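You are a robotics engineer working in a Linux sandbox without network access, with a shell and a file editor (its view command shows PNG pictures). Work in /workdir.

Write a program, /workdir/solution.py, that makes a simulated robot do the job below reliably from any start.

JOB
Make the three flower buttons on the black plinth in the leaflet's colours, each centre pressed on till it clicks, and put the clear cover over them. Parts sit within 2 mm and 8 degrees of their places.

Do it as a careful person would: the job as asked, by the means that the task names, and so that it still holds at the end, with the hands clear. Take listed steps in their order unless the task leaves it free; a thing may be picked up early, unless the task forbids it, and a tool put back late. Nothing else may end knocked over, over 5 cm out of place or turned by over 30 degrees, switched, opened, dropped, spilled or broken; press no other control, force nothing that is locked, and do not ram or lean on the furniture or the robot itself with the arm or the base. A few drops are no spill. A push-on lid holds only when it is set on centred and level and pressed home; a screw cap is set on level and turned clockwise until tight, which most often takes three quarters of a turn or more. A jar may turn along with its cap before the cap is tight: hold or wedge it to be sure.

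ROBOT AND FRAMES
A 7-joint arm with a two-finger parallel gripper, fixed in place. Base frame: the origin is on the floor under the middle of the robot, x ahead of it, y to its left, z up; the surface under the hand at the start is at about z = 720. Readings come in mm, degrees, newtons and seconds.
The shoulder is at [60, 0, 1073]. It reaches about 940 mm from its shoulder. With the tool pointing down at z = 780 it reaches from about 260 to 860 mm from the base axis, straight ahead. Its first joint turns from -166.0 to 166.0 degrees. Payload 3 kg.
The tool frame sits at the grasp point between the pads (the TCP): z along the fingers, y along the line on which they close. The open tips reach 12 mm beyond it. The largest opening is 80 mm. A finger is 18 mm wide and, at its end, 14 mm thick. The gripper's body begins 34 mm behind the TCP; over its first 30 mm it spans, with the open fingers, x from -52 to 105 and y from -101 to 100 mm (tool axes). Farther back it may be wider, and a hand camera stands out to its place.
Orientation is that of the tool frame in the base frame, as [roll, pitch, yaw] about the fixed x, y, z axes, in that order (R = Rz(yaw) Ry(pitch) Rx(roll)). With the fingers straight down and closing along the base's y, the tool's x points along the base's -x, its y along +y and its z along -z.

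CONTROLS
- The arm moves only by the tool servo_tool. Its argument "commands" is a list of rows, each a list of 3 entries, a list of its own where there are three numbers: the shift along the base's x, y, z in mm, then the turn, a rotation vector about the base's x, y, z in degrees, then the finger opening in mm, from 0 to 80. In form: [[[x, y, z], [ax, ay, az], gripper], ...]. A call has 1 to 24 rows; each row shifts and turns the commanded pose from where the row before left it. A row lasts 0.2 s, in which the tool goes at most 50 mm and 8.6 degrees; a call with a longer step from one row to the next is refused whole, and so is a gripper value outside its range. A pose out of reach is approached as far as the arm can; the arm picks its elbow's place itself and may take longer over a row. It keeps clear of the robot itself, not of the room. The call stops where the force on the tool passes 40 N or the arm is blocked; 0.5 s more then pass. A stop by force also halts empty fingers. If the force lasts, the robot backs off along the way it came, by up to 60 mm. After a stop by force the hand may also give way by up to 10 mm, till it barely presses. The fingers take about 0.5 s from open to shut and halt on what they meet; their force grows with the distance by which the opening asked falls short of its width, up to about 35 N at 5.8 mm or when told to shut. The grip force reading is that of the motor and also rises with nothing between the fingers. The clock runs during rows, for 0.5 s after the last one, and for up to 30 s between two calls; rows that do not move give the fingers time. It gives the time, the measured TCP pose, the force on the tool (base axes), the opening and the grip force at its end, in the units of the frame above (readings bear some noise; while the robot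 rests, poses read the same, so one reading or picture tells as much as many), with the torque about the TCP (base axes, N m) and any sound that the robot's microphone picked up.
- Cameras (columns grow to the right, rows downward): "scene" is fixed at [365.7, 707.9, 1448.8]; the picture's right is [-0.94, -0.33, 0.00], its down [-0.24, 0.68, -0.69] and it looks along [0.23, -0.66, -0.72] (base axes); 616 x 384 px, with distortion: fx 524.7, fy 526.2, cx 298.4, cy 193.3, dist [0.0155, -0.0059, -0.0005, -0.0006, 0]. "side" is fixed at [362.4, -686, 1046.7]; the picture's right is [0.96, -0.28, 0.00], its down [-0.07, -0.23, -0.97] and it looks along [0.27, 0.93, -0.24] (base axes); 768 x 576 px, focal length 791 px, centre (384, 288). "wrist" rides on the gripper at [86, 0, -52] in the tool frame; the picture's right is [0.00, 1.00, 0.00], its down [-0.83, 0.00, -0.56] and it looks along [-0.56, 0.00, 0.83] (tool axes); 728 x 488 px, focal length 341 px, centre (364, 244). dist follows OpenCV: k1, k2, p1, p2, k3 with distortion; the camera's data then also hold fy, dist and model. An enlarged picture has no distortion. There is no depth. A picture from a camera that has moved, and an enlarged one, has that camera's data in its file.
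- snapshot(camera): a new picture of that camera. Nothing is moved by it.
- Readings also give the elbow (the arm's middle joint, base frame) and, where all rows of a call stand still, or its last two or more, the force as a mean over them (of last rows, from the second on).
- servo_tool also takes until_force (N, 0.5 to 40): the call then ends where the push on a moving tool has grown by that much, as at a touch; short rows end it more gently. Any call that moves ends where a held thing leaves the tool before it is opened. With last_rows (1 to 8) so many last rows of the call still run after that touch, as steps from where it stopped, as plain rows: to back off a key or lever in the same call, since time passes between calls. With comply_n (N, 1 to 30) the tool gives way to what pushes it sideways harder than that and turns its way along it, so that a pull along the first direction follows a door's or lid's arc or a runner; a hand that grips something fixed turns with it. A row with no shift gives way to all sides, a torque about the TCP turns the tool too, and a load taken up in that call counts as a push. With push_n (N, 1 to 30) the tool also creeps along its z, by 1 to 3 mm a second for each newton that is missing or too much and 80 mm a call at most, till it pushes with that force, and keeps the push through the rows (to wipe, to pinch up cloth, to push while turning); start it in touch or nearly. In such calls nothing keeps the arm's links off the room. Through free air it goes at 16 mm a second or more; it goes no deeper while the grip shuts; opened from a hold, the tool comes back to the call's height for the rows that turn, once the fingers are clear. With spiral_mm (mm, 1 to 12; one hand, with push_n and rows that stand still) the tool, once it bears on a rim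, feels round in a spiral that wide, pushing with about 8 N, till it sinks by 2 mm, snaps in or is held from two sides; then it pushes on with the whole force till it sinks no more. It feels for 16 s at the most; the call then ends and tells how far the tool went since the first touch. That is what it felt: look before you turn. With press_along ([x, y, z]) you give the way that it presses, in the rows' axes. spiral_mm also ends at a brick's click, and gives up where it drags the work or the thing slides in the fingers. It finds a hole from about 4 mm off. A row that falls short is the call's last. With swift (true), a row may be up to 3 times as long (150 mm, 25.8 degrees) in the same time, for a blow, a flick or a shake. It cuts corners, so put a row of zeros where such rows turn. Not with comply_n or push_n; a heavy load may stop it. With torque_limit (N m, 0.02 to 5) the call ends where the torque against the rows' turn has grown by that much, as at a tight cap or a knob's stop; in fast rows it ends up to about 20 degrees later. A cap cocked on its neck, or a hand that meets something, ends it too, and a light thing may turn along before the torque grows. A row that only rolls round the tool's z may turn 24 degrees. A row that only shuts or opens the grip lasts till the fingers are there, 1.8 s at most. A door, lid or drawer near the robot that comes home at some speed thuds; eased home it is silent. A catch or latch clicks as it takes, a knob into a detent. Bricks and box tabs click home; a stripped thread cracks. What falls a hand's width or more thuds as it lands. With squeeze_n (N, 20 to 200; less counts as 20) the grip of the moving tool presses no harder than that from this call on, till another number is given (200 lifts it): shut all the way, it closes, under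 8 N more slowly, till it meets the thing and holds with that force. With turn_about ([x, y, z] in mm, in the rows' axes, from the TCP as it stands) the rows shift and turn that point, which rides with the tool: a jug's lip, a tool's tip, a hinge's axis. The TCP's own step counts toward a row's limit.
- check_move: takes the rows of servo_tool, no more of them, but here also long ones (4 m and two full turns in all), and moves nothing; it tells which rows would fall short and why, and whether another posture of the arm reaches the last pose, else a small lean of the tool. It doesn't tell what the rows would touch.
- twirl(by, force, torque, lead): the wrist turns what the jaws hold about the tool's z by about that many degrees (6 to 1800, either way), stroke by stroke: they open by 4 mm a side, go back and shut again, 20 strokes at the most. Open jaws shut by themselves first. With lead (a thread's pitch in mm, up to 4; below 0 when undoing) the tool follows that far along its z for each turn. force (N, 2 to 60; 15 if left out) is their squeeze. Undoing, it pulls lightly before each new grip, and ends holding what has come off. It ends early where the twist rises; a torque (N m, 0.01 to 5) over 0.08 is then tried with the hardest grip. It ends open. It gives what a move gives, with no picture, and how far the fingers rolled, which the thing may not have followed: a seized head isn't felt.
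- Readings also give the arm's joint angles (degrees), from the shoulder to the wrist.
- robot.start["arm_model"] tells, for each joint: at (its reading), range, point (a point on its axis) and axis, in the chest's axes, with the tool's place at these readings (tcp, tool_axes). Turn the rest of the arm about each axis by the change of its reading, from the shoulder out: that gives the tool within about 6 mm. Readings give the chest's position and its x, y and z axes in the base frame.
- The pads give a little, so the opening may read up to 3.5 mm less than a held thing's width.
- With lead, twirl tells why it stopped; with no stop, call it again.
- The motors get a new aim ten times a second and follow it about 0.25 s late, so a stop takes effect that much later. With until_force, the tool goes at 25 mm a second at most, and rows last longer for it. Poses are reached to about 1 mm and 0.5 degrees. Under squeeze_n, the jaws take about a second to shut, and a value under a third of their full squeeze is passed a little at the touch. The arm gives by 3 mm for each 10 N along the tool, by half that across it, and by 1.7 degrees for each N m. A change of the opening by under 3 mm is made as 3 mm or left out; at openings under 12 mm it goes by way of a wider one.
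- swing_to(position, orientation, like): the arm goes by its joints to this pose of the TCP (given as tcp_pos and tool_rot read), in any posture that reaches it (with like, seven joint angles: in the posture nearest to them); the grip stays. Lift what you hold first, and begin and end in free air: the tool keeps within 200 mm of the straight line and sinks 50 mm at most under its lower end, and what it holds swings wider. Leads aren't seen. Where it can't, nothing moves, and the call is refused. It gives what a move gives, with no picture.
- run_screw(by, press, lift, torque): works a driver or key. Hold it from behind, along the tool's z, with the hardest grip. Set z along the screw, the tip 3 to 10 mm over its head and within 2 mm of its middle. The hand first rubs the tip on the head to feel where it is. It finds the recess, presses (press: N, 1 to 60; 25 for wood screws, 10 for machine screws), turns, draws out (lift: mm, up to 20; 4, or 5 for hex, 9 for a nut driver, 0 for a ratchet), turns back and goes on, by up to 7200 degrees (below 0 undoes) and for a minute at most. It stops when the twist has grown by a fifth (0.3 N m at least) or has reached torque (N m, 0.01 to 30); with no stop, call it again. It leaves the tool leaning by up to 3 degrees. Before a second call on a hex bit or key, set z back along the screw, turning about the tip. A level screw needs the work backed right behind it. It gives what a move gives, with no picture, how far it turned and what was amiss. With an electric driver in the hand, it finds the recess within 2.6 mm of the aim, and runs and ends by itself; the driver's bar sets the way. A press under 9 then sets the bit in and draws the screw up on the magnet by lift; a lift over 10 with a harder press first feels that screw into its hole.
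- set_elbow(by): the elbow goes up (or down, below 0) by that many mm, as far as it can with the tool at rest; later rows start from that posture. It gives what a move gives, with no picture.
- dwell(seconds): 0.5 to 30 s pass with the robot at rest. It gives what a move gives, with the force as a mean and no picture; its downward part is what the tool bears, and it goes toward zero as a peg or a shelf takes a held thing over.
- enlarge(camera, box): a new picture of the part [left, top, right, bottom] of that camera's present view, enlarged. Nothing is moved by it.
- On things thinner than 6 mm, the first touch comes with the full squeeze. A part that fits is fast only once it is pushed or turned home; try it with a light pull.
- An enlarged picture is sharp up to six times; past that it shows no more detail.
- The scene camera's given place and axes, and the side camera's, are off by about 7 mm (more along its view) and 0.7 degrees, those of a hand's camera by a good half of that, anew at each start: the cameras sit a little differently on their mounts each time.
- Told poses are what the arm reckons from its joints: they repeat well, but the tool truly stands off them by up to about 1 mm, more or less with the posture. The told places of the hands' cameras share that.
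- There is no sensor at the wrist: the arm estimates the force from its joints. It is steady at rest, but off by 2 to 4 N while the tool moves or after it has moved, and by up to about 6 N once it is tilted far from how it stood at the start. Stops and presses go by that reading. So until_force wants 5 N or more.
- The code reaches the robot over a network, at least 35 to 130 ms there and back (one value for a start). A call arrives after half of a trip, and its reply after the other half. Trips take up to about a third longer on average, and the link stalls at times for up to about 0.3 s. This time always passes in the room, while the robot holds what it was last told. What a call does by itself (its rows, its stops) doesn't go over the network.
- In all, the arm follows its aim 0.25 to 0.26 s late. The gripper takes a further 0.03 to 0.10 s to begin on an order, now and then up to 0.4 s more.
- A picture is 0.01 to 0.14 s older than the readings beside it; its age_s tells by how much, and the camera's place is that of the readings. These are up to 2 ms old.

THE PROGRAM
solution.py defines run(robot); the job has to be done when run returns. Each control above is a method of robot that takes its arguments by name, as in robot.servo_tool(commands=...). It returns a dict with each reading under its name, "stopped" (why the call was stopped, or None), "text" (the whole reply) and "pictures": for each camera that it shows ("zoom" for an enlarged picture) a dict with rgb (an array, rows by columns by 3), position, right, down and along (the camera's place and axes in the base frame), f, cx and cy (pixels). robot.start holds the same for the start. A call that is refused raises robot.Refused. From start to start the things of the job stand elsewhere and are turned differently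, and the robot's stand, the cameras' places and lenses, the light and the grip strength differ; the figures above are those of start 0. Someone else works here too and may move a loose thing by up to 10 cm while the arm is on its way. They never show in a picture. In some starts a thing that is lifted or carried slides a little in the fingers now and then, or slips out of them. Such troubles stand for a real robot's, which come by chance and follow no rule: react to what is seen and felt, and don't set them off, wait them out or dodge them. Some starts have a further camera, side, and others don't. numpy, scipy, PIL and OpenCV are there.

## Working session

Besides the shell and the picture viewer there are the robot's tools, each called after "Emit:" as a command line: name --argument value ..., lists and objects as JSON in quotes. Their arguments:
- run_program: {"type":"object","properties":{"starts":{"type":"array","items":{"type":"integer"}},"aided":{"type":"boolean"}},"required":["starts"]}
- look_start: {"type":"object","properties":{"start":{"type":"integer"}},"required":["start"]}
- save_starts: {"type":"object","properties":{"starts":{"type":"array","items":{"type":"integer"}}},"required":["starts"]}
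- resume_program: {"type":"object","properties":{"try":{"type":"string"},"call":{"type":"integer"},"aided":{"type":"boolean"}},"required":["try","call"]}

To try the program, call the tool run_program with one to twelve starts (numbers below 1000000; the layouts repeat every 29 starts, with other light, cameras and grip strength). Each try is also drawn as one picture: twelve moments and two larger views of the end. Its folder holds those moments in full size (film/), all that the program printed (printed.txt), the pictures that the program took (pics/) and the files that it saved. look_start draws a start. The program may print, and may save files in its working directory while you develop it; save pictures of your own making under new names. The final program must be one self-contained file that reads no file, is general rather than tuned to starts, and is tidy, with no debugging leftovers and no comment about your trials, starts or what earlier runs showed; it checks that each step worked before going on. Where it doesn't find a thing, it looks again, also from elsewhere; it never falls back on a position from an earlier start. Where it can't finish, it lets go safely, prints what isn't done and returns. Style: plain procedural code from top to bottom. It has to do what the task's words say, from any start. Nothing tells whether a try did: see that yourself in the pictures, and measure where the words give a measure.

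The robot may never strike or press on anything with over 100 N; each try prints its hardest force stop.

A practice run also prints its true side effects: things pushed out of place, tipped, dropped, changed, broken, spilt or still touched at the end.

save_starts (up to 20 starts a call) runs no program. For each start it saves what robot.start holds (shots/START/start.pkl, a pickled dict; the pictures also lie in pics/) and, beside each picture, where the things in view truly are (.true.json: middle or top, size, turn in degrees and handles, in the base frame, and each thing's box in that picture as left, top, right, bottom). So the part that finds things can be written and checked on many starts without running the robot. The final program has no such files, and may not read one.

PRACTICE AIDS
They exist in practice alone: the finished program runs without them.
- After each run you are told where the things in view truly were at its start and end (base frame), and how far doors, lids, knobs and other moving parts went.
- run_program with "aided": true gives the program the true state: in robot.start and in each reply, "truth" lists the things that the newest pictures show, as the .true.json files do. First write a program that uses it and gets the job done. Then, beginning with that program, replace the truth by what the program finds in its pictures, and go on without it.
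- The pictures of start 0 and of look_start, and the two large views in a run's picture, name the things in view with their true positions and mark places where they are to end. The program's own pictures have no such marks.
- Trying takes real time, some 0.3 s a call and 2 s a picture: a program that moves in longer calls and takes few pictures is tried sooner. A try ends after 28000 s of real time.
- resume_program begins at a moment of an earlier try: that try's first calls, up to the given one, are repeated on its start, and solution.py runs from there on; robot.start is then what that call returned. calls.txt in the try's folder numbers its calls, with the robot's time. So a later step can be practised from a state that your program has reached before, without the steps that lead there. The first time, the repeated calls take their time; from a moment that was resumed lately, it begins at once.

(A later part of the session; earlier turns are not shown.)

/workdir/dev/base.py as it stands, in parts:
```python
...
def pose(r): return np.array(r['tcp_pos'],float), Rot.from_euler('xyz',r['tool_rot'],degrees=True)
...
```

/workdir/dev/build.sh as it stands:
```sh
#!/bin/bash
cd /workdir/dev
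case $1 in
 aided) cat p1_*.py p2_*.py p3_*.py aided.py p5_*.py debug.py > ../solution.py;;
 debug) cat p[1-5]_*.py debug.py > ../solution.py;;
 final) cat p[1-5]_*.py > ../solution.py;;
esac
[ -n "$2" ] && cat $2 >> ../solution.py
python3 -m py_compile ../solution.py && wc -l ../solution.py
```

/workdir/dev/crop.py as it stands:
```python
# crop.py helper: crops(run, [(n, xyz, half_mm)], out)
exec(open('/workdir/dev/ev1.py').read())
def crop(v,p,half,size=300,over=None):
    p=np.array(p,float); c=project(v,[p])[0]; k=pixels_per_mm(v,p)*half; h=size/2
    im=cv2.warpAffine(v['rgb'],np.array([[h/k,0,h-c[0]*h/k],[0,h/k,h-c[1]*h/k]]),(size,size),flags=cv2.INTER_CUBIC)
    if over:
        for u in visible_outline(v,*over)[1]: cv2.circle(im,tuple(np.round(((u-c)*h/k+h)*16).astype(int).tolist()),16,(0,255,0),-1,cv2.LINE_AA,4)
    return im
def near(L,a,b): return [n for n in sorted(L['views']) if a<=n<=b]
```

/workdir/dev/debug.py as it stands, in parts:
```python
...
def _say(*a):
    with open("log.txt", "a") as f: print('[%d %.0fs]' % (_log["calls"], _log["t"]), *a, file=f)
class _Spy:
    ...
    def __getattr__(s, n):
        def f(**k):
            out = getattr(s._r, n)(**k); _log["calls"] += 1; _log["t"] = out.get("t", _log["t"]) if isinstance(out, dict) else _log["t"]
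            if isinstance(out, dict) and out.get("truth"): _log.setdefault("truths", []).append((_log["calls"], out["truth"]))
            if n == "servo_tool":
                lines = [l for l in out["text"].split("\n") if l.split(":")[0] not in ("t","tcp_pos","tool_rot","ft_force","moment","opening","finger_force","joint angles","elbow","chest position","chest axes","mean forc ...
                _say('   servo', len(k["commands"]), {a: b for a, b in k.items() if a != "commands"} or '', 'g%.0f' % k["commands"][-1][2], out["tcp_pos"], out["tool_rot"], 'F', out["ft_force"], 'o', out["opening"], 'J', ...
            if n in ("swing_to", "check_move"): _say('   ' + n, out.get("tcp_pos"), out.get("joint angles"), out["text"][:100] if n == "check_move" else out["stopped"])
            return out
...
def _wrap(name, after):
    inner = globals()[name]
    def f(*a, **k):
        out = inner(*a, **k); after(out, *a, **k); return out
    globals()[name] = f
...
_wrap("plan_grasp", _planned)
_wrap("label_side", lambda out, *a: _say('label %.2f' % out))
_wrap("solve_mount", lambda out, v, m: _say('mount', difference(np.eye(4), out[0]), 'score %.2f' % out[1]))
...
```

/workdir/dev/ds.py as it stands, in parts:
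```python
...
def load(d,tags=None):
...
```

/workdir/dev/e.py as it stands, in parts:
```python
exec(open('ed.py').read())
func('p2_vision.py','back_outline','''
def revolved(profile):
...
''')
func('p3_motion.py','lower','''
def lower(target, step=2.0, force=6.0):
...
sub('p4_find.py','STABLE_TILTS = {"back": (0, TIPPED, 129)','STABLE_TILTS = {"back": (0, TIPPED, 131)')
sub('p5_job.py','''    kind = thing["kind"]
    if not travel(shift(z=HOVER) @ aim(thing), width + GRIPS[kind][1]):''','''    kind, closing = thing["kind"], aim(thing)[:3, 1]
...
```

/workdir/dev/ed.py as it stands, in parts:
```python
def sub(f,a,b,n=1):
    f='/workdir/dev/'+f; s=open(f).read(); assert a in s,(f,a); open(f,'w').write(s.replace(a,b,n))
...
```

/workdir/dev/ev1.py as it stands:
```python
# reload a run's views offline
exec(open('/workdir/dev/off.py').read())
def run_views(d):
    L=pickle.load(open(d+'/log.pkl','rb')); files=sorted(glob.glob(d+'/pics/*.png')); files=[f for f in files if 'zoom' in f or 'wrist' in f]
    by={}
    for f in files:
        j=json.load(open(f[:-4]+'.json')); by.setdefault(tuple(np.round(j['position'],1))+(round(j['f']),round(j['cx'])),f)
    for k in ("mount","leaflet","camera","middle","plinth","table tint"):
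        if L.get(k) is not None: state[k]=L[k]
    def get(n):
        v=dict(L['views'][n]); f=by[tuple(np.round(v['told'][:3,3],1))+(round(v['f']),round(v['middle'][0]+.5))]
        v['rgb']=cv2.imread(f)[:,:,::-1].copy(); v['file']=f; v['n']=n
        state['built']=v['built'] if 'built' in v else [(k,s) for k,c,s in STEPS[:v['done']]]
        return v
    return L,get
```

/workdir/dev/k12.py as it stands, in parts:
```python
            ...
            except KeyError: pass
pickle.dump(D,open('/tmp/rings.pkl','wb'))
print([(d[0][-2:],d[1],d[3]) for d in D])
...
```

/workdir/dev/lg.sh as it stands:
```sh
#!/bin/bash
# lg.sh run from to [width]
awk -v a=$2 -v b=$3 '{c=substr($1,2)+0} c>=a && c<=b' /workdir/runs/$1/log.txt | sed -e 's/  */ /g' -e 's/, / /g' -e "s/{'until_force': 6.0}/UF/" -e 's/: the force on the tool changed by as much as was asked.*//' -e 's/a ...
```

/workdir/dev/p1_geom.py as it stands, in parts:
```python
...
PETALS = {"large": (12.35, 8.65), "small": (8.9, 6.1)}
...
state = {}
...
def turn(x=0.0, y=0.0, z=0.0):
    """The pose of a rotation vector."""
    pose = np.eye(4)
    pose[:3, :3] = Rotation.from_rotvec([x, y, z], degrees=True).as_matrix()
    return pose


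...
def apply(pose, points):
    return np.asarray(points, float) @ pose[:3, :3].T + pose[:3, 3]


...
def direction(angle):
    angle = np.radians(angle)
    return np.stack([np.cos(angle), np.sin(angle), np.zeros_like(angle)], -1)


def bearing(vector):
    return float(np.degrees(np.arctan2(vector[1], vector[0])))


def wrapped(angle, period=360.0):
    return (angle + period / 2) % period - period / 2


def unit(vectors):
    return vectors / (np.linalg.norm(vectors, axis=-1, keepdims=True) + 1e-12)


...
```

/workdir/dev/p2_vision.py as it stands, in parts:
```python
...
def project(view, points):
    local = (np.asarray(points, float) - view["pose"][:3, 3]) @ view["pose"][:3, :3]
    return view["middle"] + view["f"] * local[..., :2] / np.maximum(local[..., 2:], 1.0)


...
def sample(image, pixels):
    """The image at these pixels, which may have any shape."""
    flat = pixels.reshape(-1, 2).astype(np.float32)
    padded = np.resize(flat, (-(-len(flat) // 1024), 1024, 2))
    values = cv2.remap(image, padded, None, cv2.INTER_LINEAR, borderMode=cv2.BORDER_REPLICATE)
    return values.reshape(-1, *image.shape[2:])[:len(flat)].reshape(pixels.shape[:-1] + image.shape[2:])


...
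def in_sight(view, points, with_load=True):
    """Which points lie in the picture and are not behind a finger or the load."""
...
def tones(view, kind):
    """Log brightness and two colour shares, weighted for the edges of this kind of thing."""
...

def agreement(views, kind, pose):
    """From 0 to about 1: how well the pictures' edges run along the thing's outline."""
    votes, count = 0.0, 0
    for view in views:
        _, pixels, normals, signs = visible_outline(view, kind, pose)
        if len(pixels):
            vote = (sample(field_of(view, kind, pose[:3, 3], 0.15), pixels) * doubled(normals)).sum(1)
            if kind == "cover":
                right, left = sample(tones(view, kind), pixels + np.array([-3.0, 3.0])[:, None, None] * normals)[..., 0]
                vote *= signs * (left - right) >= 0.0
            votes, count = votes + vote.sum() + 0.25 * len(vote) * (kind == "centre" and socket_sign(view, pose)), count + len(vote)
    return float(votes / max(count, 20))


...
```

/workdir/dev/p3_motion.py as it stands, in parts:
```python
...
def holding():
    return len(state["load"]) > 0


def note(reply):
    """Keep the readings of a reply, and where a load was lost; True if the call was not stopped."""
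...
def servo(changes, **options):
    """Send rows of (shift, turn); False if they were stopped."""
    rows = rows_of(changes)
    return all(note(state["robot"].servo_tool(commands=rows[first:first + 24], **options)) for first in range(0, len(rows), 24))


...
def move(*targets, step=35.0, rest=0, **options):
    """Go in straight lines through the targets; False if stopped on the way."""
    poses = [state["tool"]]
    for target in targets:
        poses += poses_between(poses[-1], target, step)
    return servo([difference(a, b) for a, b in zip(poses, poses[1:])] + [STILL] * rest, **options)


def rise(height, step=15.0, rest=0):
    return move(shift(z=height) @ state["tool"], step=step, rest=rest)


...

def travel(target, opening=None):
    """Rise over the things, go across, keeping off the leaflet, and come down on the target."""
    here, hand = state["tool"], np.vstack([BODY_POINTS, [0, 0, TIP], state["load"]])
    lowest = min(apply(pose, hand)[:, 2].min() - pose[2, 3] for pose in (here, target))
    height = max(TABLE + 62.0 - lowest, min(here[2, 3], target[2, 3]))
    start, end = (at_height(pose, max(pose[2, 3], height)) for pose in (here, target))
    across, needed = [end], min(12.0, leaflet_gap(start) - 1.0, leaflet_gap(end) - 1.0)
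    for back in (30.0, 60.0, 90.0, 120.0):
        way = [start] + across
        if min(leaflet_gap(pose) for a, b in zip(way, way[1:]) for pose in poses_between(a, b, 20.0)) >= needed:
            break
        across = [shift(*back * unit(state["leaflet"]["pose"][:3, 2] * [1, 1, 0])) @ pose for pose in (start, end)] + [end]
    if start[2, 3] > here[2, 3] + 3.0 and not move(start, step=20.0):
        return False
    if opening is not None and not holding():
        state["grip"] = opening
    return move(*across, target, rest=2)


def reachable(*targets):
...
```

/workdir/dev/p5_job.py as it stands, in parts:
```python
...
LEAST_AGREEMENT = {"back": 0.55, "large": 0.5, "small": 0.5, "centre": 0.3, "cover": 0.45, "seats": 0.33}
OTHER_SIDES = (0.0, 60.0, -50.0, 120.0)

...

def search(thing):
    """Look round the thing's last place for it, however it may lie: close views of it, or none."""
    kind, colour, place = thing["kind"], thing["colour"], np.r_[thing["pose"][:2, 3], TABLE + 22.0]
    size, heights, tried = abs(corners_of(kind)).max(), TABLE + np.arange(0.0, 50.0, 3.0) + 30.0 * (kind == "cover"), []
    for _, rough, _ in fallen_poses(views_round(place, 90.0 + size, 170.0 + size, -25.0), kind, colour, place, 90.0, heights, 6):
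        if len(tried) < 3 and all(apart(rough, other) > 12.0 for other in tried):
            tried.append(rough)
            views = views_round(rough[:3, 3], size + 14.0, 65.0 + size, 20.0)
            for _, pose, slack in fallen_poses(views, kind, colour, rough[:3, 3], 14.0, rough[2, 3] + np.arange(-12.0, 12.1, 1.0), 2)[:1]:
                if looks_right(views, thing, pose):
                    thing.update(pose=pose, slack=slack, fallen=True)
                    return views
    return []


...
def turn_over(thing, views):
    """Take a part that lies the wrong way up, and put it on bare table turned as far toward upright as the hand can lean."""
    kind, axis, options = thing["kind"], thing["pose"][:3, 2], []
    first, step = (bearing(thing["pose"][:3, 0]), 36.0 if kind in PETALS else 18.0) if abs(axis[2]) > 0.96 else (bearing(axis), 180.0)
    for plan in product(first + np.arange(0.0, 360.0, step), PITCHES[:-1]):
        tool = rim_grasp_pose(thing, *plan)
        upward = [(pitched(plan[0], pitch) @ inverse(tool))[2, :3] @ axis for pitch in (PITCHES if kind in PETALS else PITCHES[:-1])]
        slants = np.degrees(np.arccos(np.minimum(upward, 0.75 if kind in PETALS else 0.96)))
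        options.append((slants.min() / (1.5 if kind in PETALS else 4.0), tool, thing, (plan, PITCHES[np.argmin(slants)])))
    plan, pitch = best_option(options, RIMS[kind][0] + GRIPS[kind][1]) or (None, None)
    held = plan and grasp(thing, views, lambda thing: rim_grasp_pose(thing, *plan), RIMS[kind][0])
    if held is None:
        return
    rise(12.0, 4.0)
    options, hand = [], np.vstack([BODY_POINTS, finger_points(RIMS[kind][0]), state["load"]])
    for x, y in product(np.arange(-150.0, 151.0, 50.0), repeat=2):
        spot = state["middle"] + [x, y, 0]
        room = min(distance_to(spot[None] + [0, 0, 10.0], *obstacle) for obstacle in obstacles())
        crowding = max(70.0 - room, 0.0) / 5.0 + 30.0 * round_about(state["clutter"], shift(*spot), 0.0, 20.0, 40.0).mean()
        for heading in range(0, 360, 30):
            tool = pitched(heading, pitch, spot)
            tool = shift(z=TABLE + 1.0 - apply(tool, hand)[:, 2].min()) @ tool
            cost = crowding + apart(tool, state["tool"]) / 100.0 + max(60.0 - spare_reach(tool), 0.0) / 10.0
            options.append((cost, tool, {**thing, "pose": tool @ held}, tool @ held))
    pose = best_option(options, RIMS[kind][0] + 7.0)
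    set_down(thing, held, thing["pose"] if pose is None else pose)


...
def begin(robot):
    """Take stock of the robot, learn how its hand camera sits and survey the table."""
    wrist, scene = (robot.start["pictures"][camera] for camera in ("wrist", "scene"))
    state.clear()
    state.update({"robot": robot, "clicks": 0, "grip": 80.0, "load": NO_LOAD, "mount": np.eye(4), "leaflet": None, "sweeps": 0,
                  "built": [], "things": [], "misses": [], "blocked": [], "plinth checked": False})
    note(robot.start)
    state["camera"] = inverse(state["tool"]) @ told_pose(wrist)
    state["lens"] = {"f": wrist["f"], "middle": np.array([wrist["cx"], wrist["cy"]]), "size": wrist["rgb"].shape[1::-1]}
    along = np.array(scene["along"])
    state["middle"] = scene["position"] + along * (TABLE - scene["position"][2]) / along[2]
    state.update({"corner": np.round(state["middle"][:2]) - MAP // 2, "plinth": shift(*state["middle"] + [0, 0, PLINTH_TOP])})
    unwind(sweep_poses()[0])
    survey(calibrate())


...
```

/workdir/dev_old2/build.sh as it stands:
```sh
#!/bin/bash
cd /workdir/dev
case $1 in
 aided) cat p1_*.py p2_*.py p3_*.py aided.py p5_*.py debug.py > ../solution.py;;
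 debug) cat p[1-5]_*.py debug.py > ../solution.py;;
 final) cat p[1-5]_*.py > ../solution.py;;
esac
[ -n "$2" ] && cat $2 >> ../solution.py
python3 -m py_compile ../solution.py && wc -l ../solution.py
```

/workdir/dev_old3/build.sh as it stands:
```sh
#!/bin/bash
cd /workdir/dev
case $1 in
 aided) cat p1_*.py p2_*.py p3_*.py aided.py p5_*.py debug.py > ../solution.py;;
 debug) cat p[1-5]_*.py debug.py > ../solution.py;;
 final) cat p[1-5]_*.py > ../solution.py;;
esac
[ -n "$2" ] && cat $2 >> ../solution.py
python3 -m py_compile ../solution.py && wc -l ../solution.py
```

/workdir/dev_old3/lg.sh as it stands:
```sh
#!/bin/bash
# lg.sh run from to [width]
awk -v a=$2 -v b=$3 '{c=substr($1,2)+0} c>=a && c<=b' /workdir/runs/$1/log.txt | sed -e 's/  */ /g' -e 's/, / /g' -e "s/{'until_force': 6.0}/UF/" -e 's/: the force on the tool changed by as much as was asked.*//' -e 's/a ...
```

View /workdir/dev/m.png

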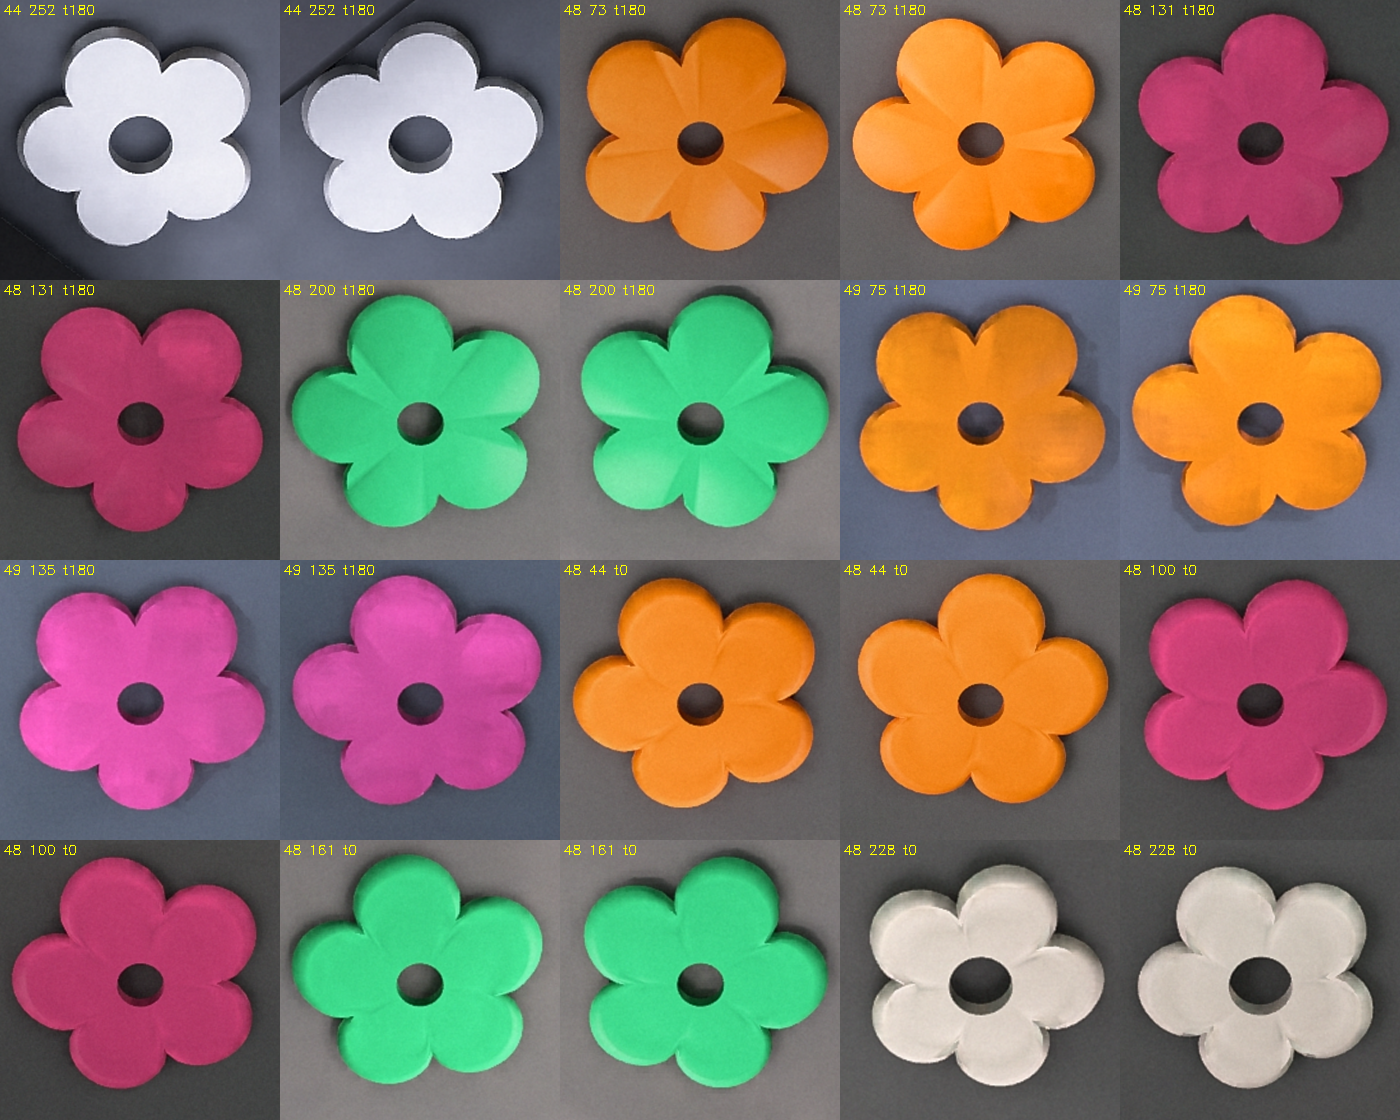

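```bash
cd /workdir/dev; cat > k13.py <<'E'
exec(open('crop.py').read())
D=pickle.load(open('/tmp/rings.pkl','rb'))
def prof(v,kind,pose):
    offset,radius=PETALS[kind]
    if pose[2,2]<0: pose=pose@turn(x=180)
    petals=np.repeat(np.arange(5)*72.0,7); ang=petals+np.tile(np.linspace(-60,60,7),5)
    d=np.arange(0.0,5.1,0.4)
    pts=offset*direction(petals)[:,None,None]+(radius-d)[None,:,None,None]*direction(ang[:,None]+np.linspace(-8,8,7))[:,None]+[0,0,1.5]
    P=apply(pose,pts.reshape(-1,3)).reshape(pts.shape)
    ok=in_sight(v,P[:,0,3])
    g=np.log(cv2.GaussianBlur(v['rgb'].astype(np.float32),(0,0),1.2).sum(2)+30)
    B=sample(g,project(v,P)).mean(2)[ok]
    return B
for d in sorted(D,key=lambda d:d[3]):
    B=np.vstack([prof(v,d[2],p) for v,p in d[4]])
    print(d[0][-2:],d[1],d[2][0],d[3],np.round(1000*np.median(abs(np.diff(B,axis=1)),0)).astype(int),np.round(1000*np.median(abs(np.diff(B,2,axis=1)),0)).astype(int))
E
python3 k13.py
```

```text
46 127 l 0 [138 237  94  47  21  11   5   2   2   2   2   2] [154  49  34  17   9   6   3   1   1   1   1]
46 175 s 0 [213 213 105  20   3   1   1   1   1   1   1   1] [122 111  68  17   3   2   2   1   1   1   1]
46 235 s 0 [101 110  88  43  21  11  10   5   4   4   5   5] [59 49 50 30  8  5  4  6  4  4  4]
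48 44 l 0 [ 77 109  72  43  32  24  11   7   5   4   4   4] [71 35 20 17 14 15 10  5  3  3  3]
48 100 l 0 [132 134  70  38  21  15  10   7   5   4   3   3] [70 39 34 19 17 10  7  4  4  4  3]
48 161 l 0 [56 88 63 36 38 28  8  5  4  3  3  3] [44 26 24 16 16 18  8  3  3  3  3]
48 228 s 0 [223 191  86  29  11   7   8   4   5   4   6   6] [138 102  47  25   8   5   4   5   5   4   3]
48 253 s 0 [245 190  85  28  14   8   6   5   5   5   6   5] [129 100  50  23  12   5   4   5   6   4   4]
48 281 s 0 [129 142  66  26  15  10   6   5   6   5   8   6] [98 72 46 23 11  6  5  6  8  6  5]
48 301 s 0 [138 169 114  41  23  13  12   9   5   7   9   9] [98 67 48 35 16  6  7  8  8  6  5]
48 327 s 0 [26 56 38 24 13 10  7  7  7  6  9  9] [47 37 31 17 14 11  8 10 10 11 11]
48 350 s 0 [24 63 40 27 17 11  9  6  7  7  8  9] [49 36 33 18 13 15 10 10 12 11  9]
49 44 l 0 [61 65 29 12 14  9  8  6  4  3  3  2] [57 37 16  7  8  6  4  4  4  3  2]
49 101 l 0 [ 93 115  68  39  21   9   7   6   4   3   3   3] [68 31 20 16 13  8  6  4  3  3  3]
49 162 l 0 [46 91 67 32 22 14 13 13  8  6  5  4] [71 24 34 19 16 13  9  8  7  5  5]
49 183 l 0 [45 75 60 38 29 18 13 10  8  6  4  4] [64 26 27 15 15 12  9  9  5  5  4]
49 210 s 0 [215 211  85  41  21  12   6   4   4   3   4   3] [151 121  36  22  13   9   6   3   4   4   4]
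49 270 s 0 [104 135  71  32  14  11   6   5   4   3   4   4] [113  47  30  22  10   9   7   5   4   4   5]
49 329 s 0 [28 44 48 31 21 20  8  9  8  7  6  7] [34 44 38 19 13 15  8 11  9 10  9]
49 353 s 0 [42 53 42 29 27 20 11 10  8  8  8  8] [36 46 35 23 18 14 13  9 10  9  9]
37 644 l 0 [220 186  97  41  18  16  12   9   8   8   9  10] [145  49  31  20  12   8   5   3   3   3   3]
37 667 l 0 [208 173  96  45  21  15  11   9   9  10  10  10] [134  44  30  21  12   9   5   3   2   3   3]
44 162 l 20 [67 82 38 28 39 30 16  9  7  6  5  5] [60 45 17 12 12 11  7  3  2  2  2]
45 203 s 26 [63 51 53 43 14  6  7  6  5  4  5  4] [44 42 26 29  8  5  3  4  6  4  3]
49 242 s 90 [ 27  76 113  70  24  14  13  10   5   6   5   5] [56 29 26 27 16  9  5  5  4  4  4]
44 252 s 180 [182 420 160   8   2   2   1   1   2   2   2   2] [254 214 155   5   1   2   1   1   1   1   1]
48 73 l 180 [90 95 52 11  5  5  4  4  5  5  4  5] [84 32 37  9  4  4  3  3  3  4  3]
48 131 l 180 [119 139  63  25  10   6   8   6   5   6   5   4] [116  48  38  14   6   5   4   4   5   4   5]
48 200 l 180 [53 72 55 16  5  4  4  4  4  3  4  5] [53 21 32 13  4  2  2  2  2  3  3]
49 75 l 180 [68 56 29 10  5  5  6  6  5  5  5  4] [67 23 19  6  5  4  4  4  3  3  3]
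49 135 l 180 [113 130  59  25   8   7   9   7   5   4   4   4] [94 37 32 17  6  5  5  3  4  3  3]
49 301 s 180 [ 62 168  90   8   4   3   3   3   3   3   3   3] [140  92  98   7   5   3   3   4   4   4   5]
```

```bash
cd /workdir/dev; cat > k13.py <<'E'
exec(open('crop.py').read())
D=pickle.load(open('/tmp/rings.pkl','rb'))
def prof(v,kind,pose,d,arc=18):
    offset,radius=PETALS[kind]
    if pose[2,2]<0: pose=pose@turn(x=180)
    petals=np.repeat(np.arange(5)*72.0,3); ang=petals+np.tile([-42,0,42],5)
    pts=offset*direction(petals)[:,None,None]+(radius-d)[None,:,None,None]*direction(ang[:,None]+np.linspace(-arc,arc,21))[:,None]+[0,0,1.5]
    P=apply(pose,pts.reshape(-1,3)).reshape(pts.shape)
    ok=in_sight(v,P[:,0,10])
    return sample(tones(v,'back')[...,0],project(v,P)).mean(2)[ok]
R=[]
for d in sorted(D,key=lambda d:d[3]):
    ds=np.arange(1.0,5.01,0.2)
    B=np.vstack([prof(v,d[2],p,ds) for v,p in d[4]])
    B=gaussian_filter1d(B,0.8,axis=1,mode='nearest')
    def c(a,s): i=int(round((a-1)/.2)); k=int(round(s/.2)); return np.median(abs(B[:,i]-2*B[:,i+k]+B[:,i+2*k]))*1000
    print(d[0][-2:],d[1],d[2][0],d[3],np.round([c(a,.6) for a in (1.4,1.6,1.8,2.0,2.2,2.4,2.8,3.2,3.6)],1),'%.1f %.1f'%(c(1.8,.6)/(c(3.4,.6)+.5),c(1.8,1.0)))
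E
python3 k13.py
```

```text
46 127 l 0 [19.5 13.7 12.4  9.8  7.   4.5  1.6  1.7  1.2] 6.0 19.9
46 175 s 0 [9.1 3.5 2.1 1.6 2.3 1.9 1.6 1.8 1.6] 0.9 3.0
46 235 s 0 [20.6 10.9  8.3  7.4  6.1  8.8  9.2  6.5  6.1] 1.1 18.4
48 44 l 0 [24.  24.9 31.  34.9 27.6 10.   7.2  4.2  4.8] 5.7 60.6
48 100 l 0 [34.  25.1 21.3 19.4 14.2  8.3  4.9  4.7  4.2] 4.6 34.6
48 161 l 0 [33.7 33.7 39.4 32.9 22.6  7.5  4.4  4.6  3. ] 8.4 60.3
48 228 s 0 [15.6  9.5  6.7  5.5  6.1  7.1  9.2  7.9  5.7] 1.2 12.3
48 253 s 0 [20.6 13.3  8.4  7.5  5.4  5.5 11.4  8.4  3.5] 1.6 12.9
48 281 s 0 [19.3 12.6  9.2  8.4  5.6  6.   9.7 12.2  5.1] 0.8 17.5
48 301 s 0 [29.9 16.  10.1 10.2  9.3 10.4 17.7 13.4  7. ] 1.1 25.2
48 327 s 0 [19.2 20.3 21.3 17.6 11.7 10.3 10.4 10.4 12.5] 1.9 17.1
48 350 s 0 [19.8 22.4 21.9 15.5 14.3 13.3 10.7 12.4 13.7] 2.0 24.5
49 44 l 0 [13.8 11.7 10.8  8.8  9.5  7.6  6.4  4.7  3.2] 2.1 18.6
49 101 l 0 [26.6 24.  19.3 10.5  9.3  8.2  5.2  5.6  3.6] 3.6 23.1
49 162 l 0 [31.3 35.  28.1 19.9 12.8 14.5 13.7  9.8  6.7] 2.6 35.2
49 183 l 0 [29.6 27.7 22.  17.7 13.3 13.3 11.4  7.4  6.4] 3.2 41.6
49 210 s 0 [34.3 23.5 15.8 12.   9.8  5.   5.1  8.5  3.2] 2.5 19.8
49 270 s 0 [19.4 13.7 16.7 13.8  7.8  8.6  7.   4.8  8.5] 3.5 21.2
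49 329 s 0 [22.6 22.5 22.9 22.8 12.6 12.  17.4  9.1 12. ] 1.9 37.7
49 353 s 0 [28.9 22.2 27.  28.2 25.5 12.9 10.5 11.7 11.9] 2.5 52.2
37 644 l 0 [27.  20.7 15.1 15.9  9.2  4.5  5.8  4.1  4. ] 3.7 24.7
37 667 l 0 [26.  21.6 18.2 13.3  9.8  8.2  5.3  3.1  4.3] 4.4 27.0
44 162 l 20 [18.6 21.8 29.  24.3 22.9 11.8  3.   2.7  3.5] 8.6 56.5
45 203 s 26 [19.9 11.2  7.4  6.1  4.8  6.1 11.4  8.5  5.3] 1.2 8.9
49 242 s 90 [47.5 41.8 21.9  9.4  8.5  6.7  7.8  8.9  6.1] 2.6 17.5
44 252 s 180 [1.7 1.8 1.7 1.3 1.8 1.4 1.3 2.  1.6] 0.7 2.3
48 73 l 180 [5.3 3.8 4.1 4.  3.3 4.6 2.9 4.6 3. ] 0.9 6.8
48 131 l 180 [9.2 5.7 5.7 7.9 6.6 7.3 4.4 7.3 6.1] 0.8 11.1
48 200 l 180 [5.6 3.7 2.6 3.1 4.1 3.2 3.8 4.3 4.1] 0.4 5.2
49 75 l 180 [8.2 6.1 6.1 5.6 6.2 6.  6.1 5.8 5.2] 1.1 8.2
49 135 l 180 [13.8 11.1  7.9  6.9  6.5  9.   6.   6.6  5.9] 1.3 11.0
49 301 s 180 [8.2 4.7 4.5 4.7 4.7 3.9 4.4 5.6 6.7] 0.7 6.1
```

```bash
cd /workdir/dev; python3 - <<'E'
import re,numpy as np,glob
for d in sorted(glob.glob('/workdir/runs/031*')):
    last=None;k=0
    for l in open(d+'/log.txt'):
        m=re.match(r'\[(\d+) .*servo.* g\d+ (\[.*?\]) (\[.*?\]) F.* J (\[.*?\])(.*)',l)
        if m:
            p,r,J=(np.array(eval(m.group(i))) for i in (2,3,4)); b=np.degrees(np.arctan2(p[1],p[0]))
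            if last is None or abs(J[0]-b-last)>22:
                last=J[0]-b;k+=1
                if k<22: print(d[-2:],m.group(1),'r%.0f z%.0f'%(np.hypot(*p[:2]),p[2]),np.round(r).astype(int),'d%.0f'%last,J,m.group(5)[:40])
E
```

```text
48 2 r470 z990 [-180    0  177] d-8 [-11 -17   8 150   3  47  -2] 
48 16 r549 z847 [-180    0  -93] d-34 [-16  17  34 138 -21  29 -52] 
48 18 r809 z826 [-180    0 -142] d-9 [ 29  59  19  66 -19  58  11] 
48 43 r538 z808 [-180    0   -4] d-35 [   2   26   36  136  -35   26 -110] 
48 47 r547 z765 [-180  -53   -3] d2 [  38   30   10  136 -118   49  -19] 
48 56 r548 z788 [-180   52 -150] d-74 [ -34   64   63  145 -159   60  114] 
48 74 r839 z828 [-180    0 -146] d-25 [  9  85  73  48 -75  81  21] 
48 83 r668 z751 [-180    0 -148] d-54 [-27  74  64 104 -79  62  38] 
48 104 r666 z767 [-180  -42 -163] d-29 [ -2  81  57  58 -42 105  29] 
48 114 r736 z788 [-180   52 -150] d-59 [ -35   75   60  106 -152   29   90] 
48 144 r428 z752 [ 180    0 -131] d-85 [-75  62  66 149 -95  54  21] 
48 149 r417 z933 [-180    0  130] d-111 [-98  50 108 157 -58  60 106]  !! stops so far: 1, the hardest at 40 N
48 166 r429 z766 [-180  -53   -7] d-70 [ -60   44   56  164 -164   68  -39]  !! stops so far: 1, the hardest at 40 N
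48 187 r408 z918 [179  -7 156] d-141 [-131   21  138  161  -14   41   44]  !! stops so far: 1, the hardest at 40 N
48 192 r434 z934 [-180    0  -32] d-108 [-102   54  104  154  -61   64  -98]  !! stops so far: 1, the hardest at 40 N
48 194 r443 z828 [-180    0  154] d-70 [-67  14  63 157 -37  21  56]  !! stops so far: 1, the hardest at 40 N
48 201 r793 z827 [ 180    0 -149] d-28 [  3  63  45  73 -46  62  23]  !! stops so far: 1, the hardest at 40 N
48 216 r596 z928 [180   0 155] d-55 [-18  23  60 126 -28  46  85]  !! stops so far: 1, the hardest at 40 N
48 329 r759 z767 [-180  -53  -82] d-10 [  8  79  48  57 -91 103 -41]  !! stops so far: 1, the hardest at 40 N
48 338 r746 z928 [180   0 137] d-50 [-31  66  76  88 -65  77  94]  !! stops so far: 1, the hardest at 40 N
49 2 r470 z991 [180   0 173] d-8 [-15 -17   7 150   3  47  -3] 
49 43 r549 z807 [-180    0  -18] d-32 [  -9   24   30  137  -30   25 -115] 
49 48 r557 z766 [180 -53  -2] d4 [  26   28    4  138 -140   43  -13] 
49 57 r555 z829 [-179   52 -179] d-76 [ -57   57   70  149 -147   65  118] 
49 76 r843 z828 [-180    0 -158] d-27 [ -5  86  74  49 -76  81  21] 
49 84 r625 z751 [-180    0 -148] d-61 [-44  72  65 114 -82  61  32] 
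49 145 r857 z795 [-180    0 -166] d-10 [ 13  90  60  23 -62  79  19]  !! out of reach, approached as far as t
49 165 r849 z766 [-180  -53   31] d-37 [ -14   81   47   70 -136   10  -99] 
49 200 r673 z927 [ 180    0 -127] d-62 [-50  57  76 108 -60  70  -5] 
49 216 r691 z768 [-180  -42  -80] d-29 [-16  66  52  92 -88  89 -33] 
49 225 r620 z788 [-180   52 -150] d-76 [ -44   80   65  133 -160   51   93] 
49 273 r687 z768 [-180  -42  -26] d-54 [ -41   71   64  117 -128   71  -64] 
49 312 r855 z753 [-180    0 -172] d-14 [  2  94  69  26 -72  77  19] 
49 339 r849 z794 [-180  -28   -9] d-36 [ -20   77   58   76  -97   52 -108] 
```

```bash
cd /workdir/dev; ./lg.sh 031_start48 142 150 220; ./lg.sh 031_start49 143 147 240; grep -h -m3 "joints allow" -r ../runs/031_start48/*.txt | head -3; grep -c . ../runs/031_start48/calls.txt; sed -n 140,150p ../runs/031_start48/calls.txt | cut -c1-200
```

```text
[142 341s] s3 g0 [524.3 499.1 762.1] [-179.6 -0.2 -130.8] F [-0.8 -0.9 1.0] o 38.4 J [-2 80 67 88 -78 68 33]
[143 342s] s2 g0 [524.3 498.9 793.8] [-179.6 -0.2 -130.8] F [-1.8 -0.8 0.9] o 38.4 J [-3 78 70 89 -77 71 33]
[144 346s] s17 g0 [421.5 75.5 751.6] [179.9 0.0 -130.8] F [-2.0 -1.6 0.0] o 38.4 J [-75 62 66 149 -95 54 21]
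[145 349s] s14 UF g0 [422.1 75.2 732.5] [-180.0 0.0 -130.8] F [-0.8 -1.1 3.1] o 38.4 J [-73 63 62 148 -98 53 22]
[146 350s] s3 g47 [422.0 75.4 732.7] [179.9 0.0 -130.8] F [-0.3 -0.7 0.4] o 46.5 J [-73 63 62 148 -98 53 22] !! stops so far: 1 the hardest at 40 N !! stopped in row 1: the force on the tool passed its limit at 40 N (the
[147 352s] s4 g47 [422.0 75.5 764.3] [180.0 0.0 -130.9] F [-0.5 -0.3 0.2] o 46.5 J [-76 60 68 150 -92 53 20] !! stops so far: 1 the hardest at 40 N
[147 352s] NOTE LEAVE large [422.61 74.43 723. ] yaw 67.1 tilt 0.0 TRUE [([423.0 73.0 721.0] -77.0 0)]
[148 353s] s2 g47 [422.2 75.0 794.4] [180.0 0.0 -130.8] F [-0.5 -1.1 -1.0] o 46.5 J [-80 58 74 152 -87 55 17] !! stops so far: 1 the hardest at 40 N
[149 356s] s17 g80 [406.4 93.3 932.9] [-179.8 0.1 130.1] F [-0.2 0.1 2.2] o 80.1 J [-98 50 108 157 -58 60 106] !! stops so far: 1 the hardest at 40 N
[143 350s] s3 g0 [603.9 347.3 762.4] [179.9 0.2 -166.1] F [0.1 -1.4 -1.6] o 38.6 J [-21 76 66 98 -78 64 57]
[144 351s] s2 g0 [604.6 346.7 794.6] [179.9 0.2 -166.2] F [0.9 -1.6 0.8] o 38.6 J [-22 73 68 99 -75 66 56]
[145 353s] s11 g0 [790.0 333.0 794.7] [-179.9 0.0 -166.2] F [0.3 -1.2 1.1] o 38.6 J [13 90 60 23 -62 79 19] !! out of reach approached as far as the arm can: row 7 (row 7: the arm is stretched; short by 31.0 mm and 0.0 degrees)
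[146 355s] s24 UF g0 [791.5 330.6 788.0] [180.0 0.2 -166.3] F [0.7 -0.8 1.0] o 38.6 J [12 87 52 27 -54 76 19] !! out of reach approached as far as the arm can: row 5 (row 5: the arm is stretched; short by 3.0 mm and 0.0 degrees)
[147 356s] s16 UF g0 [791.7 328.5 782.4] [-179.9 0.2 -166.3] F [0.8 -1.3 0.2] o 38.6 J [13 88 49 25 -52 76 18] !! out of reach approached as far as the arm can: row 4 (row 4: the arm is stretched; short by 3.0 mm and 0.0 degrees)
392
140 309.6 s servo_tool
141 309.6 s enlarge
142 313.6 s servo_tool
143 313.6 s enlarge
144 317.6 s servo_tool
145 317.6 s enlarge
146 325.5 s snapshot
147 325.6 s snapshot
148 330.1 s servo_tool
149 330.1 s enlarge
150 332.0 s servo_tool
```

```bash
cd /workdir/dev; python3 - <<'E'
exec(open('ed.py').read())
sub('p3_motion.py','''    if opening is not None and not holding():
        state["grip"] = opening
    return move(*across, target, rest=2)
''','''    if opening is not None and not holding():
        state["grip"] = opening
        raise_elbow()
    return move(*across, target, rest=2)
''')
sub('p3_motion.py','''def travel(target''','''def raise_elbow():
    """Bring back an elbow that has wandered out to the side."""
    if abs(wrapped(state["joints"][0] - bearing(state["tool"][:3, 3]))) > 45.0:
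        note(state["robot"].set_elbow(by=300.0))


def travel(target''')
sub('p2_vision.py','''def agreement(''','''def rim_shading(views, kind, pose):
    """How much more the brightness of a ring's upper face bends near the petals' rims than farther in; None if no view shows it."""
    offset, radius = PETALS[kind]
    petals = np.repeat(np.arange(5) * 72.0, 3)
    arcs = direction((petals + np.tile([-42.0, 0.0, 42.0], 5))[:, None] + np.linspace(-18.0, 18.0, 21))
    points = apply(pose, offset * direction(petals)[:, None, None] + (radius - np.arange(1.0, 5.0, 0.2))[:, None, None] * arcs[:, None] + [0, 0, 1.5])
    profiles = [profile for view in views if unit(view["pose"][:3, 3] - pose[:3, 3]) @ pose[:3, 2] > 0.4
                for profile in sample(tones(view, "plain")[..., 0], project(view, points)).mean(2)[in_sight(view, points[:, 0, 10])]]
    if not profiles:
        return None
    light = gaussian_filter1d(profiles, 0.8, axis=1, mode="nearest")
    bends = np.median(abs(light[:, :-6] - 2 * light[:, 3:-3] + light[:, 6:]), 0)
    return float(bends[2] - bends[11:].mean())


def agreement(''')
sub('p5_job.py','''def search(thing):''','''def face_down(views, thing, pose):
    """Whether a fallen ring shows its flat underside in place of its rounded top. Each turning over lowers the bar."""
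    kind = thing["kind"]
    shading = rim_shading(views, kind, pose) if kind in PETALS else None
    return shading is not None and shading < LEAST_SHADING[kind] * 0.7 ** state["turned"].count((kind, thing["colour"]))


def search(thing):''')
sub('p5_job.py','''                    thing.update(pose=pose, slack=slack, fallen=True)''','''                    thing.update(pose=pose @ turn(x=180.0 * face_down(views, thing, pose)), slack=slack, fallen=True)''')
sub('p5_job.py','''OTHER_SIDES =''','''LEAST_SHADING = {"large": 0.008, "small": 0.005}
OTHER_SIDES =''')
sub('p5_job.py','''"blocked": [], ''','''"blocked": [], "turned": [], ''')
sub('p5_job.py','''    rise(12.0, 4.0)
    options, hand =''','''    state["turned"].append((kind, thing["colour"]))
    rise(12.0, 4.0)
    options, hand =''')
sub('debug.py','''if n in ("swing_to", "check_move")''','''if n in ("swing_to", "check_move", "set_elbow")''')
sub('debug.py','''_wrap("label_side"''','''_wrap("rim_shading", lambda out, *a: _say('shading', out))
_wrap("label_side"''')
E
cat > k13.py <<'E'
exec(open('crop.py').read())
D=pickle.load(open('/tmp/rings.pkl','rb'))
for d in sorted(D,key=lambda d:d[3]):
    p=d[4][0][1]
    if p[2,2]<0: p=p@turn(x=180)
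    r=rim_shading([v for v,_ in d[4]],d[2],p)
    print(d[0][-2:],d[1],d[2][0],d[3],r and round(r*1000,1),end=' | ')
E
python3 k13.py; (cat x_drop.py; echo "SEED, POOL, COUNT = 0, 13, 4") > x.py; ./build.sh debug x.py
```

```text
46 127 l 0 16.4 | 46 175 s 0 14.7 | 46 235 s 0 20.3 | 48 44 l 0 33.0 | 48 100 l 0 25.7 | 48 161 l 0 29.1 | 48 228 s 0 16.4 | 48 253 s 0 17.4 | 48 281 s 0 21.9 | 48 301 s 0 24.4 | 48 327 s 0 4.5 | 48 350 s 0 9.0 | 49 44 l 0 11.6 | 49 101 l 0 22.7 | 49 162 l 0 21.4 | 49 183 l 0 22.3 | 49 210 s 0 20.7 | 49 270 s 0 13.5 | 49 329 s 0 17.0 | 49 353 s 0 13.9 | 37 644 l 0 25.6 | 37 667 l 0 27.0 | 44 162 l 20 22.2 | 45 203 s 26 18.8 | 49 242 s 90 None | 44 252 s 180 -0.4 | 48 73 l 180 3.0 | 48 131 l 180 3.2 | 48 200 l 180 2.7 | 49 75 l 180 1.7 | 49 135 l 180 4.2 | 49 301 s 180 1.9 | 1826 ../solution.py
```

```bash
cd /workdir/dev; sed -i 's/LEAST_SHADING = .*/LEAST_SHADING = {"large": 0.007, "small": 0.0035}/' p5_job.py; ./build.sh debug x.py
```

```text
1826 ../solution.py
```

Emit:
run_program --starts '[44,45,47,50]' --aided true

```text
start 44: the program ran to its end; ended at 1432 s after 666 calls; force stops 0; side effects: none; picture: runs/032_start44/film.png
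truly, at the start (base frame, mm): sample plinth middle [709.0, -8.0, 733.0], turned -93.0 degrees; button back middle [840.0, 18.0, 730.0], turned -171.0 degrees; large orange petal ring middle [734.0, 237.0, 742.0], turned -83.0 degrees; small white petal ring middle [818.0, 177.0, 742.0], turned -52.0 degrees; button back middle [809.0, -193.0, 730.0], turned -170.0 degrees; large pink petal ring middle [809.0, 246.0, 742.0], turned -66.0 degrees; small yellow petal ring middle [669.0, 159.0, 742.0], turned -35.0 degrees; button back middle [856.0, -102.0, 730.0], turned 114.0 degrees; large green petal ring middle [661.0, 228.0, 742.0], turned -49.0 degrees; small red petal ring middle [744.0, 169.0, 742.0], turned -18.0 degrees; clear cover middle [540.0, -29.0, 737.0], turned -77.0 degrees; button centre middle [466.0, -102.0, 725.0], turned -65.0 degrees; button centre middle [628.0, -194.0, 725.0], turned -65.0 degrees; button centre middle [549.0, -181.0, 725.0], turned -46.0 degrees; peg board middle [738.0, 205.0, 733.0], turned -83.0 degrees
truly, at the end (base frame, mm): sample plinth middle [709.0, -8.0, 733.0], turned -93.0 degrees; button back middle [766.0, -38.0, 728.0], turned 102.0 degrees; large orange petal ring middle [734.0, 237.0, 742.0], turned -83.0 degrees; small white petal ring middle [818.0, 177.0, 742.0], turned -52.0 degrees; button back middle [712.0, 47.0, 751.0], turned -154.0 degrees; large pink petal ring middle [809.0, 246.0, 742.0], turned -66.0 degrees; small yellow petal ring middle [669.0, 159.0, 742.0], turned -35.0 degrees; button back middle [709.0, -8.0, 751.0], turned 115.0 degrees; large green petal ring middle [661.0, 228.0, 742.0], turned -49.0 degrees; small red petal ring middle [744.0, 169.0, 742.0], turned -18.0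 degrees; clear cover middle [540.0, -29.0, 737.0], turned -77.0 degrees; button centre middle [466.0, -102.0, 725.0], turned -65.0 degrees; button centre middle [628.0, -194.0, 725.0], turned -65.0 degrees; button centre middle [549.0, -181.0, 725.0], turned -46.0 degrees; parts rail middle [715.0, -144.0, 729.0], turned 0.0 degrees; green sieve middle [630.0, -307.0, 734.0], turned -81.0 degrees
Not done: button 3: back
Not done: button 1: large orange ring
Not done: button 2: large pink ring
Not done: button 3: large green ring
Not done: button 1: small white ring
Not done: button 2: small yellow ring
Not done: button 3: small red ring
Not done: button 1: centre
Not done: button 2: centre
Not done: button 3: centre
Not done: the cover

start 45: the program ran to its end; ended at 681 s after 455 calls; force stops 0; side effects: none; picture: runs/032_start45/film.png
truly, at the start (base frame, mm): sample plinth middle [676.0, 74.0, 733.0], turned -95.0 degrees; button back middle [825.0, -225.0, 730.0], turned -102.0 degrees; large orange petal ring middle [706.0, 314.0, 742.0], turned -102.0 degrees; small white petal ring middle [765.0, 230.0, 742.0], turned -71.0 degrees; button back middle [648.0, -136.0, 730.0], turned -114.0 degrees; large pink petal ring middle [780.0, 298.0, 742.0], turned -85.0 degrees; small yellow petal ring middle [619.0, 262.0, 742.0], turned -54.0 degrees; button back middle [596.0, 12.0, 730.0], turned 173.0 degrees; large green petal ring middle [634.0, 330.0, 742.0], turned -68.0 degrees; small red petal ring middle [692.0, 246.0, 742.0], turned -37.0 degrees; clear cover middle [798.0, 90.0, 737.0], turned -108.0 degrees; button centre middle [810.0, -152.0, 725.0], turned -136.0 degrees; button centre middle [845.0, -73.0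, 725.0], turned -50.0 degrees; button centre middle [650.0, -179.0, 725.0], turned -102.0 degrees; green sieve middle [630.0, -257.0, 734.0], turned -81.0 degrees; orange sieve middle [630.0, -377.0, 734.0], turned -96.0 degrees
truly, at the end (base frame, mm): sample plinth middle [675.0, 74.0, 733.0], turned -95.0 degrees; button back middle [671.0, 19.0, 751.0], turned -80.0 degrees; large orange petal ring middle [681.0, 128.0, 751.0], turned -95.0 degrees; small white petal ring middle [682.0, 129.0, 754.0], turned 11.0 degrees; button back middle [681.0, 129.0, 751.0], turned -5.0 degrees; large pink petal ring middle [677.0, 74.0, 751.0], turned -19.0 degrees; small yellow petal ring middle [675.0, 74.0, 754.0], turned 157.0 degrees; button back middle [676.0, 74.0, 751.0], turned -177.0 degrees; large green petal ring middle [672.0, 19.0, 751.0], turned -24.0 degrees; small red petal ring middle [671.0, 19.0, 754.0], turned -60.0 degrees; clear cover middle [676.0, 73.0, 757.0], turned -95.0 degrees; button centre middle [676.0, 74.0, 761.0], turned -104.0 degrees; button centre middle [681.0, 129.0, 761.0], turned -34.0 degrees; button centre middle [671.0, 19.0, 761.0], turned -115.0 degrees; parts rail middle [715.0, -95.0, 729.0], turned 0.0 degrees; peg board middle [699.0, 282.0, 733.0], turned -102.0 degrees

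start 47: the program ran to its end; ended at 762 s after 523 calls; force stops 0; side effects: none; picture: runs/032_start47/film.png
truly, at the start (base frame, mm): sample plinth middle [624.0, 68.0, 733.0], turned -177.0 degrees; button back middle [901.0, -160.0, 730.0], turned 118.0 degrees; large orange petal ring middle [725.0, 225.0, 742.0], turned -89.0 degrees; small white petal ring middle [802.0, 157.0, 742.0], turned -58.0 degrees; button back middle [909.0, -108.0, 730.0], turned 62.0 degrees; large pink petal ring middle [801.0, 226.0, 742.0], turned -72.0 degrees; small yellow petal ring middle [652.0, 155.0, 742.0], turned -41.0 degrees; button back middle [775.0, 67.0, 730.0], turned -34.0 degrees; large green petal ring middle [651.0, 224.0, 742.0], turned -55.0 degrees; small red petal ring middle [727.0, 156.0, 742.0], turned -24.0 degrees; clear cover middle [870.0, 24.0, 737.0], turned -90.0 degrees; button centre middle [749.0, -89.0, 725.0], turned 22.0 degrees; button centre middle [800.0, -61.0, 725.0], turned 81.0 degrees; button centre middle [736.0, -18.0, 725.0], turned -115.0 degrees; peg board middle [726.0, 192.0, 733.0], turned -89.0 degrees
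truly, at the end (base frame, mm): sample plinth middle [624.0, 68.0, 733.0], turned -177.0 degrees; button back middle [623.0, 68.0, 751.0], turned 159.0 degrees; large orange petal ring middle [678.0, 70.0, 751.0], turned -106.0 degrees; small white petal ring middle [732.0, 332.0, 721.0], turned 44.0 degrees; button back middle [568.0, 66.0, 751.0], turned 78.0 degrees; large pink petal ring middle [623.0, 67.0, 751.0], turned -106.0 degrees; small yellow petal ring middle [652.0, 155.0, 742.0], turned -41.0 degrees; button back middle [678.0, 71.0, 751.0], turned -13.0 degrees; large green petal ring middle [568.0, 65.0, 751.0], turned -106.0 degrees; small red petal ring middle [727.0, 156.0, 742.0], turned -24.0 degrees; clear cover middle [870.0, 24.0, 737.0], turned -90.0 degrees; button centre middle [749.0, -89.0, 725.0], turned 22.0 degrees; button centre middle [800.0, -61.0, 725.0], turned 81.0 degrees; button centre middle [736.0, -18.0, 725.0], turned -115.0 degrees; peg board middle [726.0, 193.0, 733.0], turned -89.0 degrees; parts rail middle [765.0, -145.0, 729.0], turned 0.0 degrees
Not done: button 1: small white ring
Not done: button 2: small yellow ring
Not done: button 3: small red ring
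Not done: button 1: centre
Not done: button 2: centre
Not done: button 3: centre
Not done: the cover

start 50: the program ran to its end; ended at 683 s after 474 calls; force stops 0; side effects: none; picture: runs/032_start50/film.png
truly, at the start (base frame, mm): sample plinth middle [586.0, 225.0, 733.0], turned 173.0 degrees; button back middle [525.0, 314.0, 730.0], turned -139.0 degrees; large orange petal ring middle [677.0, 421.0, 742.0], turned -88.0 degrees; small white petal ring middle [755.0, 354.0, 742.0], turned -57.0 degrees; button back middle [778.0, -31.0, 730.0], turned 21.0 degrees; large pink petal ring middle [752.0, 424.0, 742.0], turned -71.0 degrees; small yellow petal ring middle [605.0, 349.0, 742.0], turned -40.0 degrees; button back middle [706.0, -77.0, 730.0], turned 165.0 degrees; large green petal ring middle [603.0, 418.0, 742.0], turned -54.0 degrees; small red petal ring middle [680.0, 352.0, 742.0], turned -23.0 degrees; clear cover middle [760.0, 131.0, 737.0], turned -90.0 degrees; button centre middle [600.0, 100.0, 725.0], turned -47.0 degrees; button centre middle [695.0, 100.0, 725.0], turned 29.0 degrees; button centre middle [526.0, -52.0, 725.0], turned 123.0 degrees; parts rail middle [665.0, 5.0, 729.0], turned 0.0 degrees; green sieve middle [580.0, -157.0, 734.0], turned -81.0 degrees
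truly, at the end (base frame, mm): sample plinth middle [586.0, 225.0, 733.0], turned 173.0 degrees; button back middle [641.0, 218.0, 751.0], turned -100.0 degrees; large orange petal ring middle [642.0, 217.0, 751.0], turned -43.0 degrees; small white petal ring middle [641.0, 217.0, 754.0], turned -79.0 degrees; button back middle [532.0, 232.0, 751.0], turned 40.0 degrees; large pink petal ring middle [586.0, 223.0, 751.0], turned -114.0 degrees; small yellow petal ring middle [587.0, 224.0, 754.0], turned -79.0 degrees; button back middle [587.0, 225.0, 751.0], turned 113.0 degrees; large green petal ring middle [532.0, 231.0, 751.0], turned -116.0 degrees; small red petal ring middle [533.0, 231.0, 754.0], turned -79.0 degrees; clear cover middle [586.0, 225.0, 757.0], turned 173.0 degrees; button centre middle [532.0, 232.0, 761.0], turned -37.0 degrees; button centre middle [641.0, 218.0, 761.0], turned -27.0 degrees; button centre middle [587.0, 225.0, 761.0], turned 155.0 degrees; parts rail middle [665.0, 5.0, 729.0], turned 0.0 degrees; peg board middle [677.0, 387.0, 733.0], turned -88.0 degrees
```

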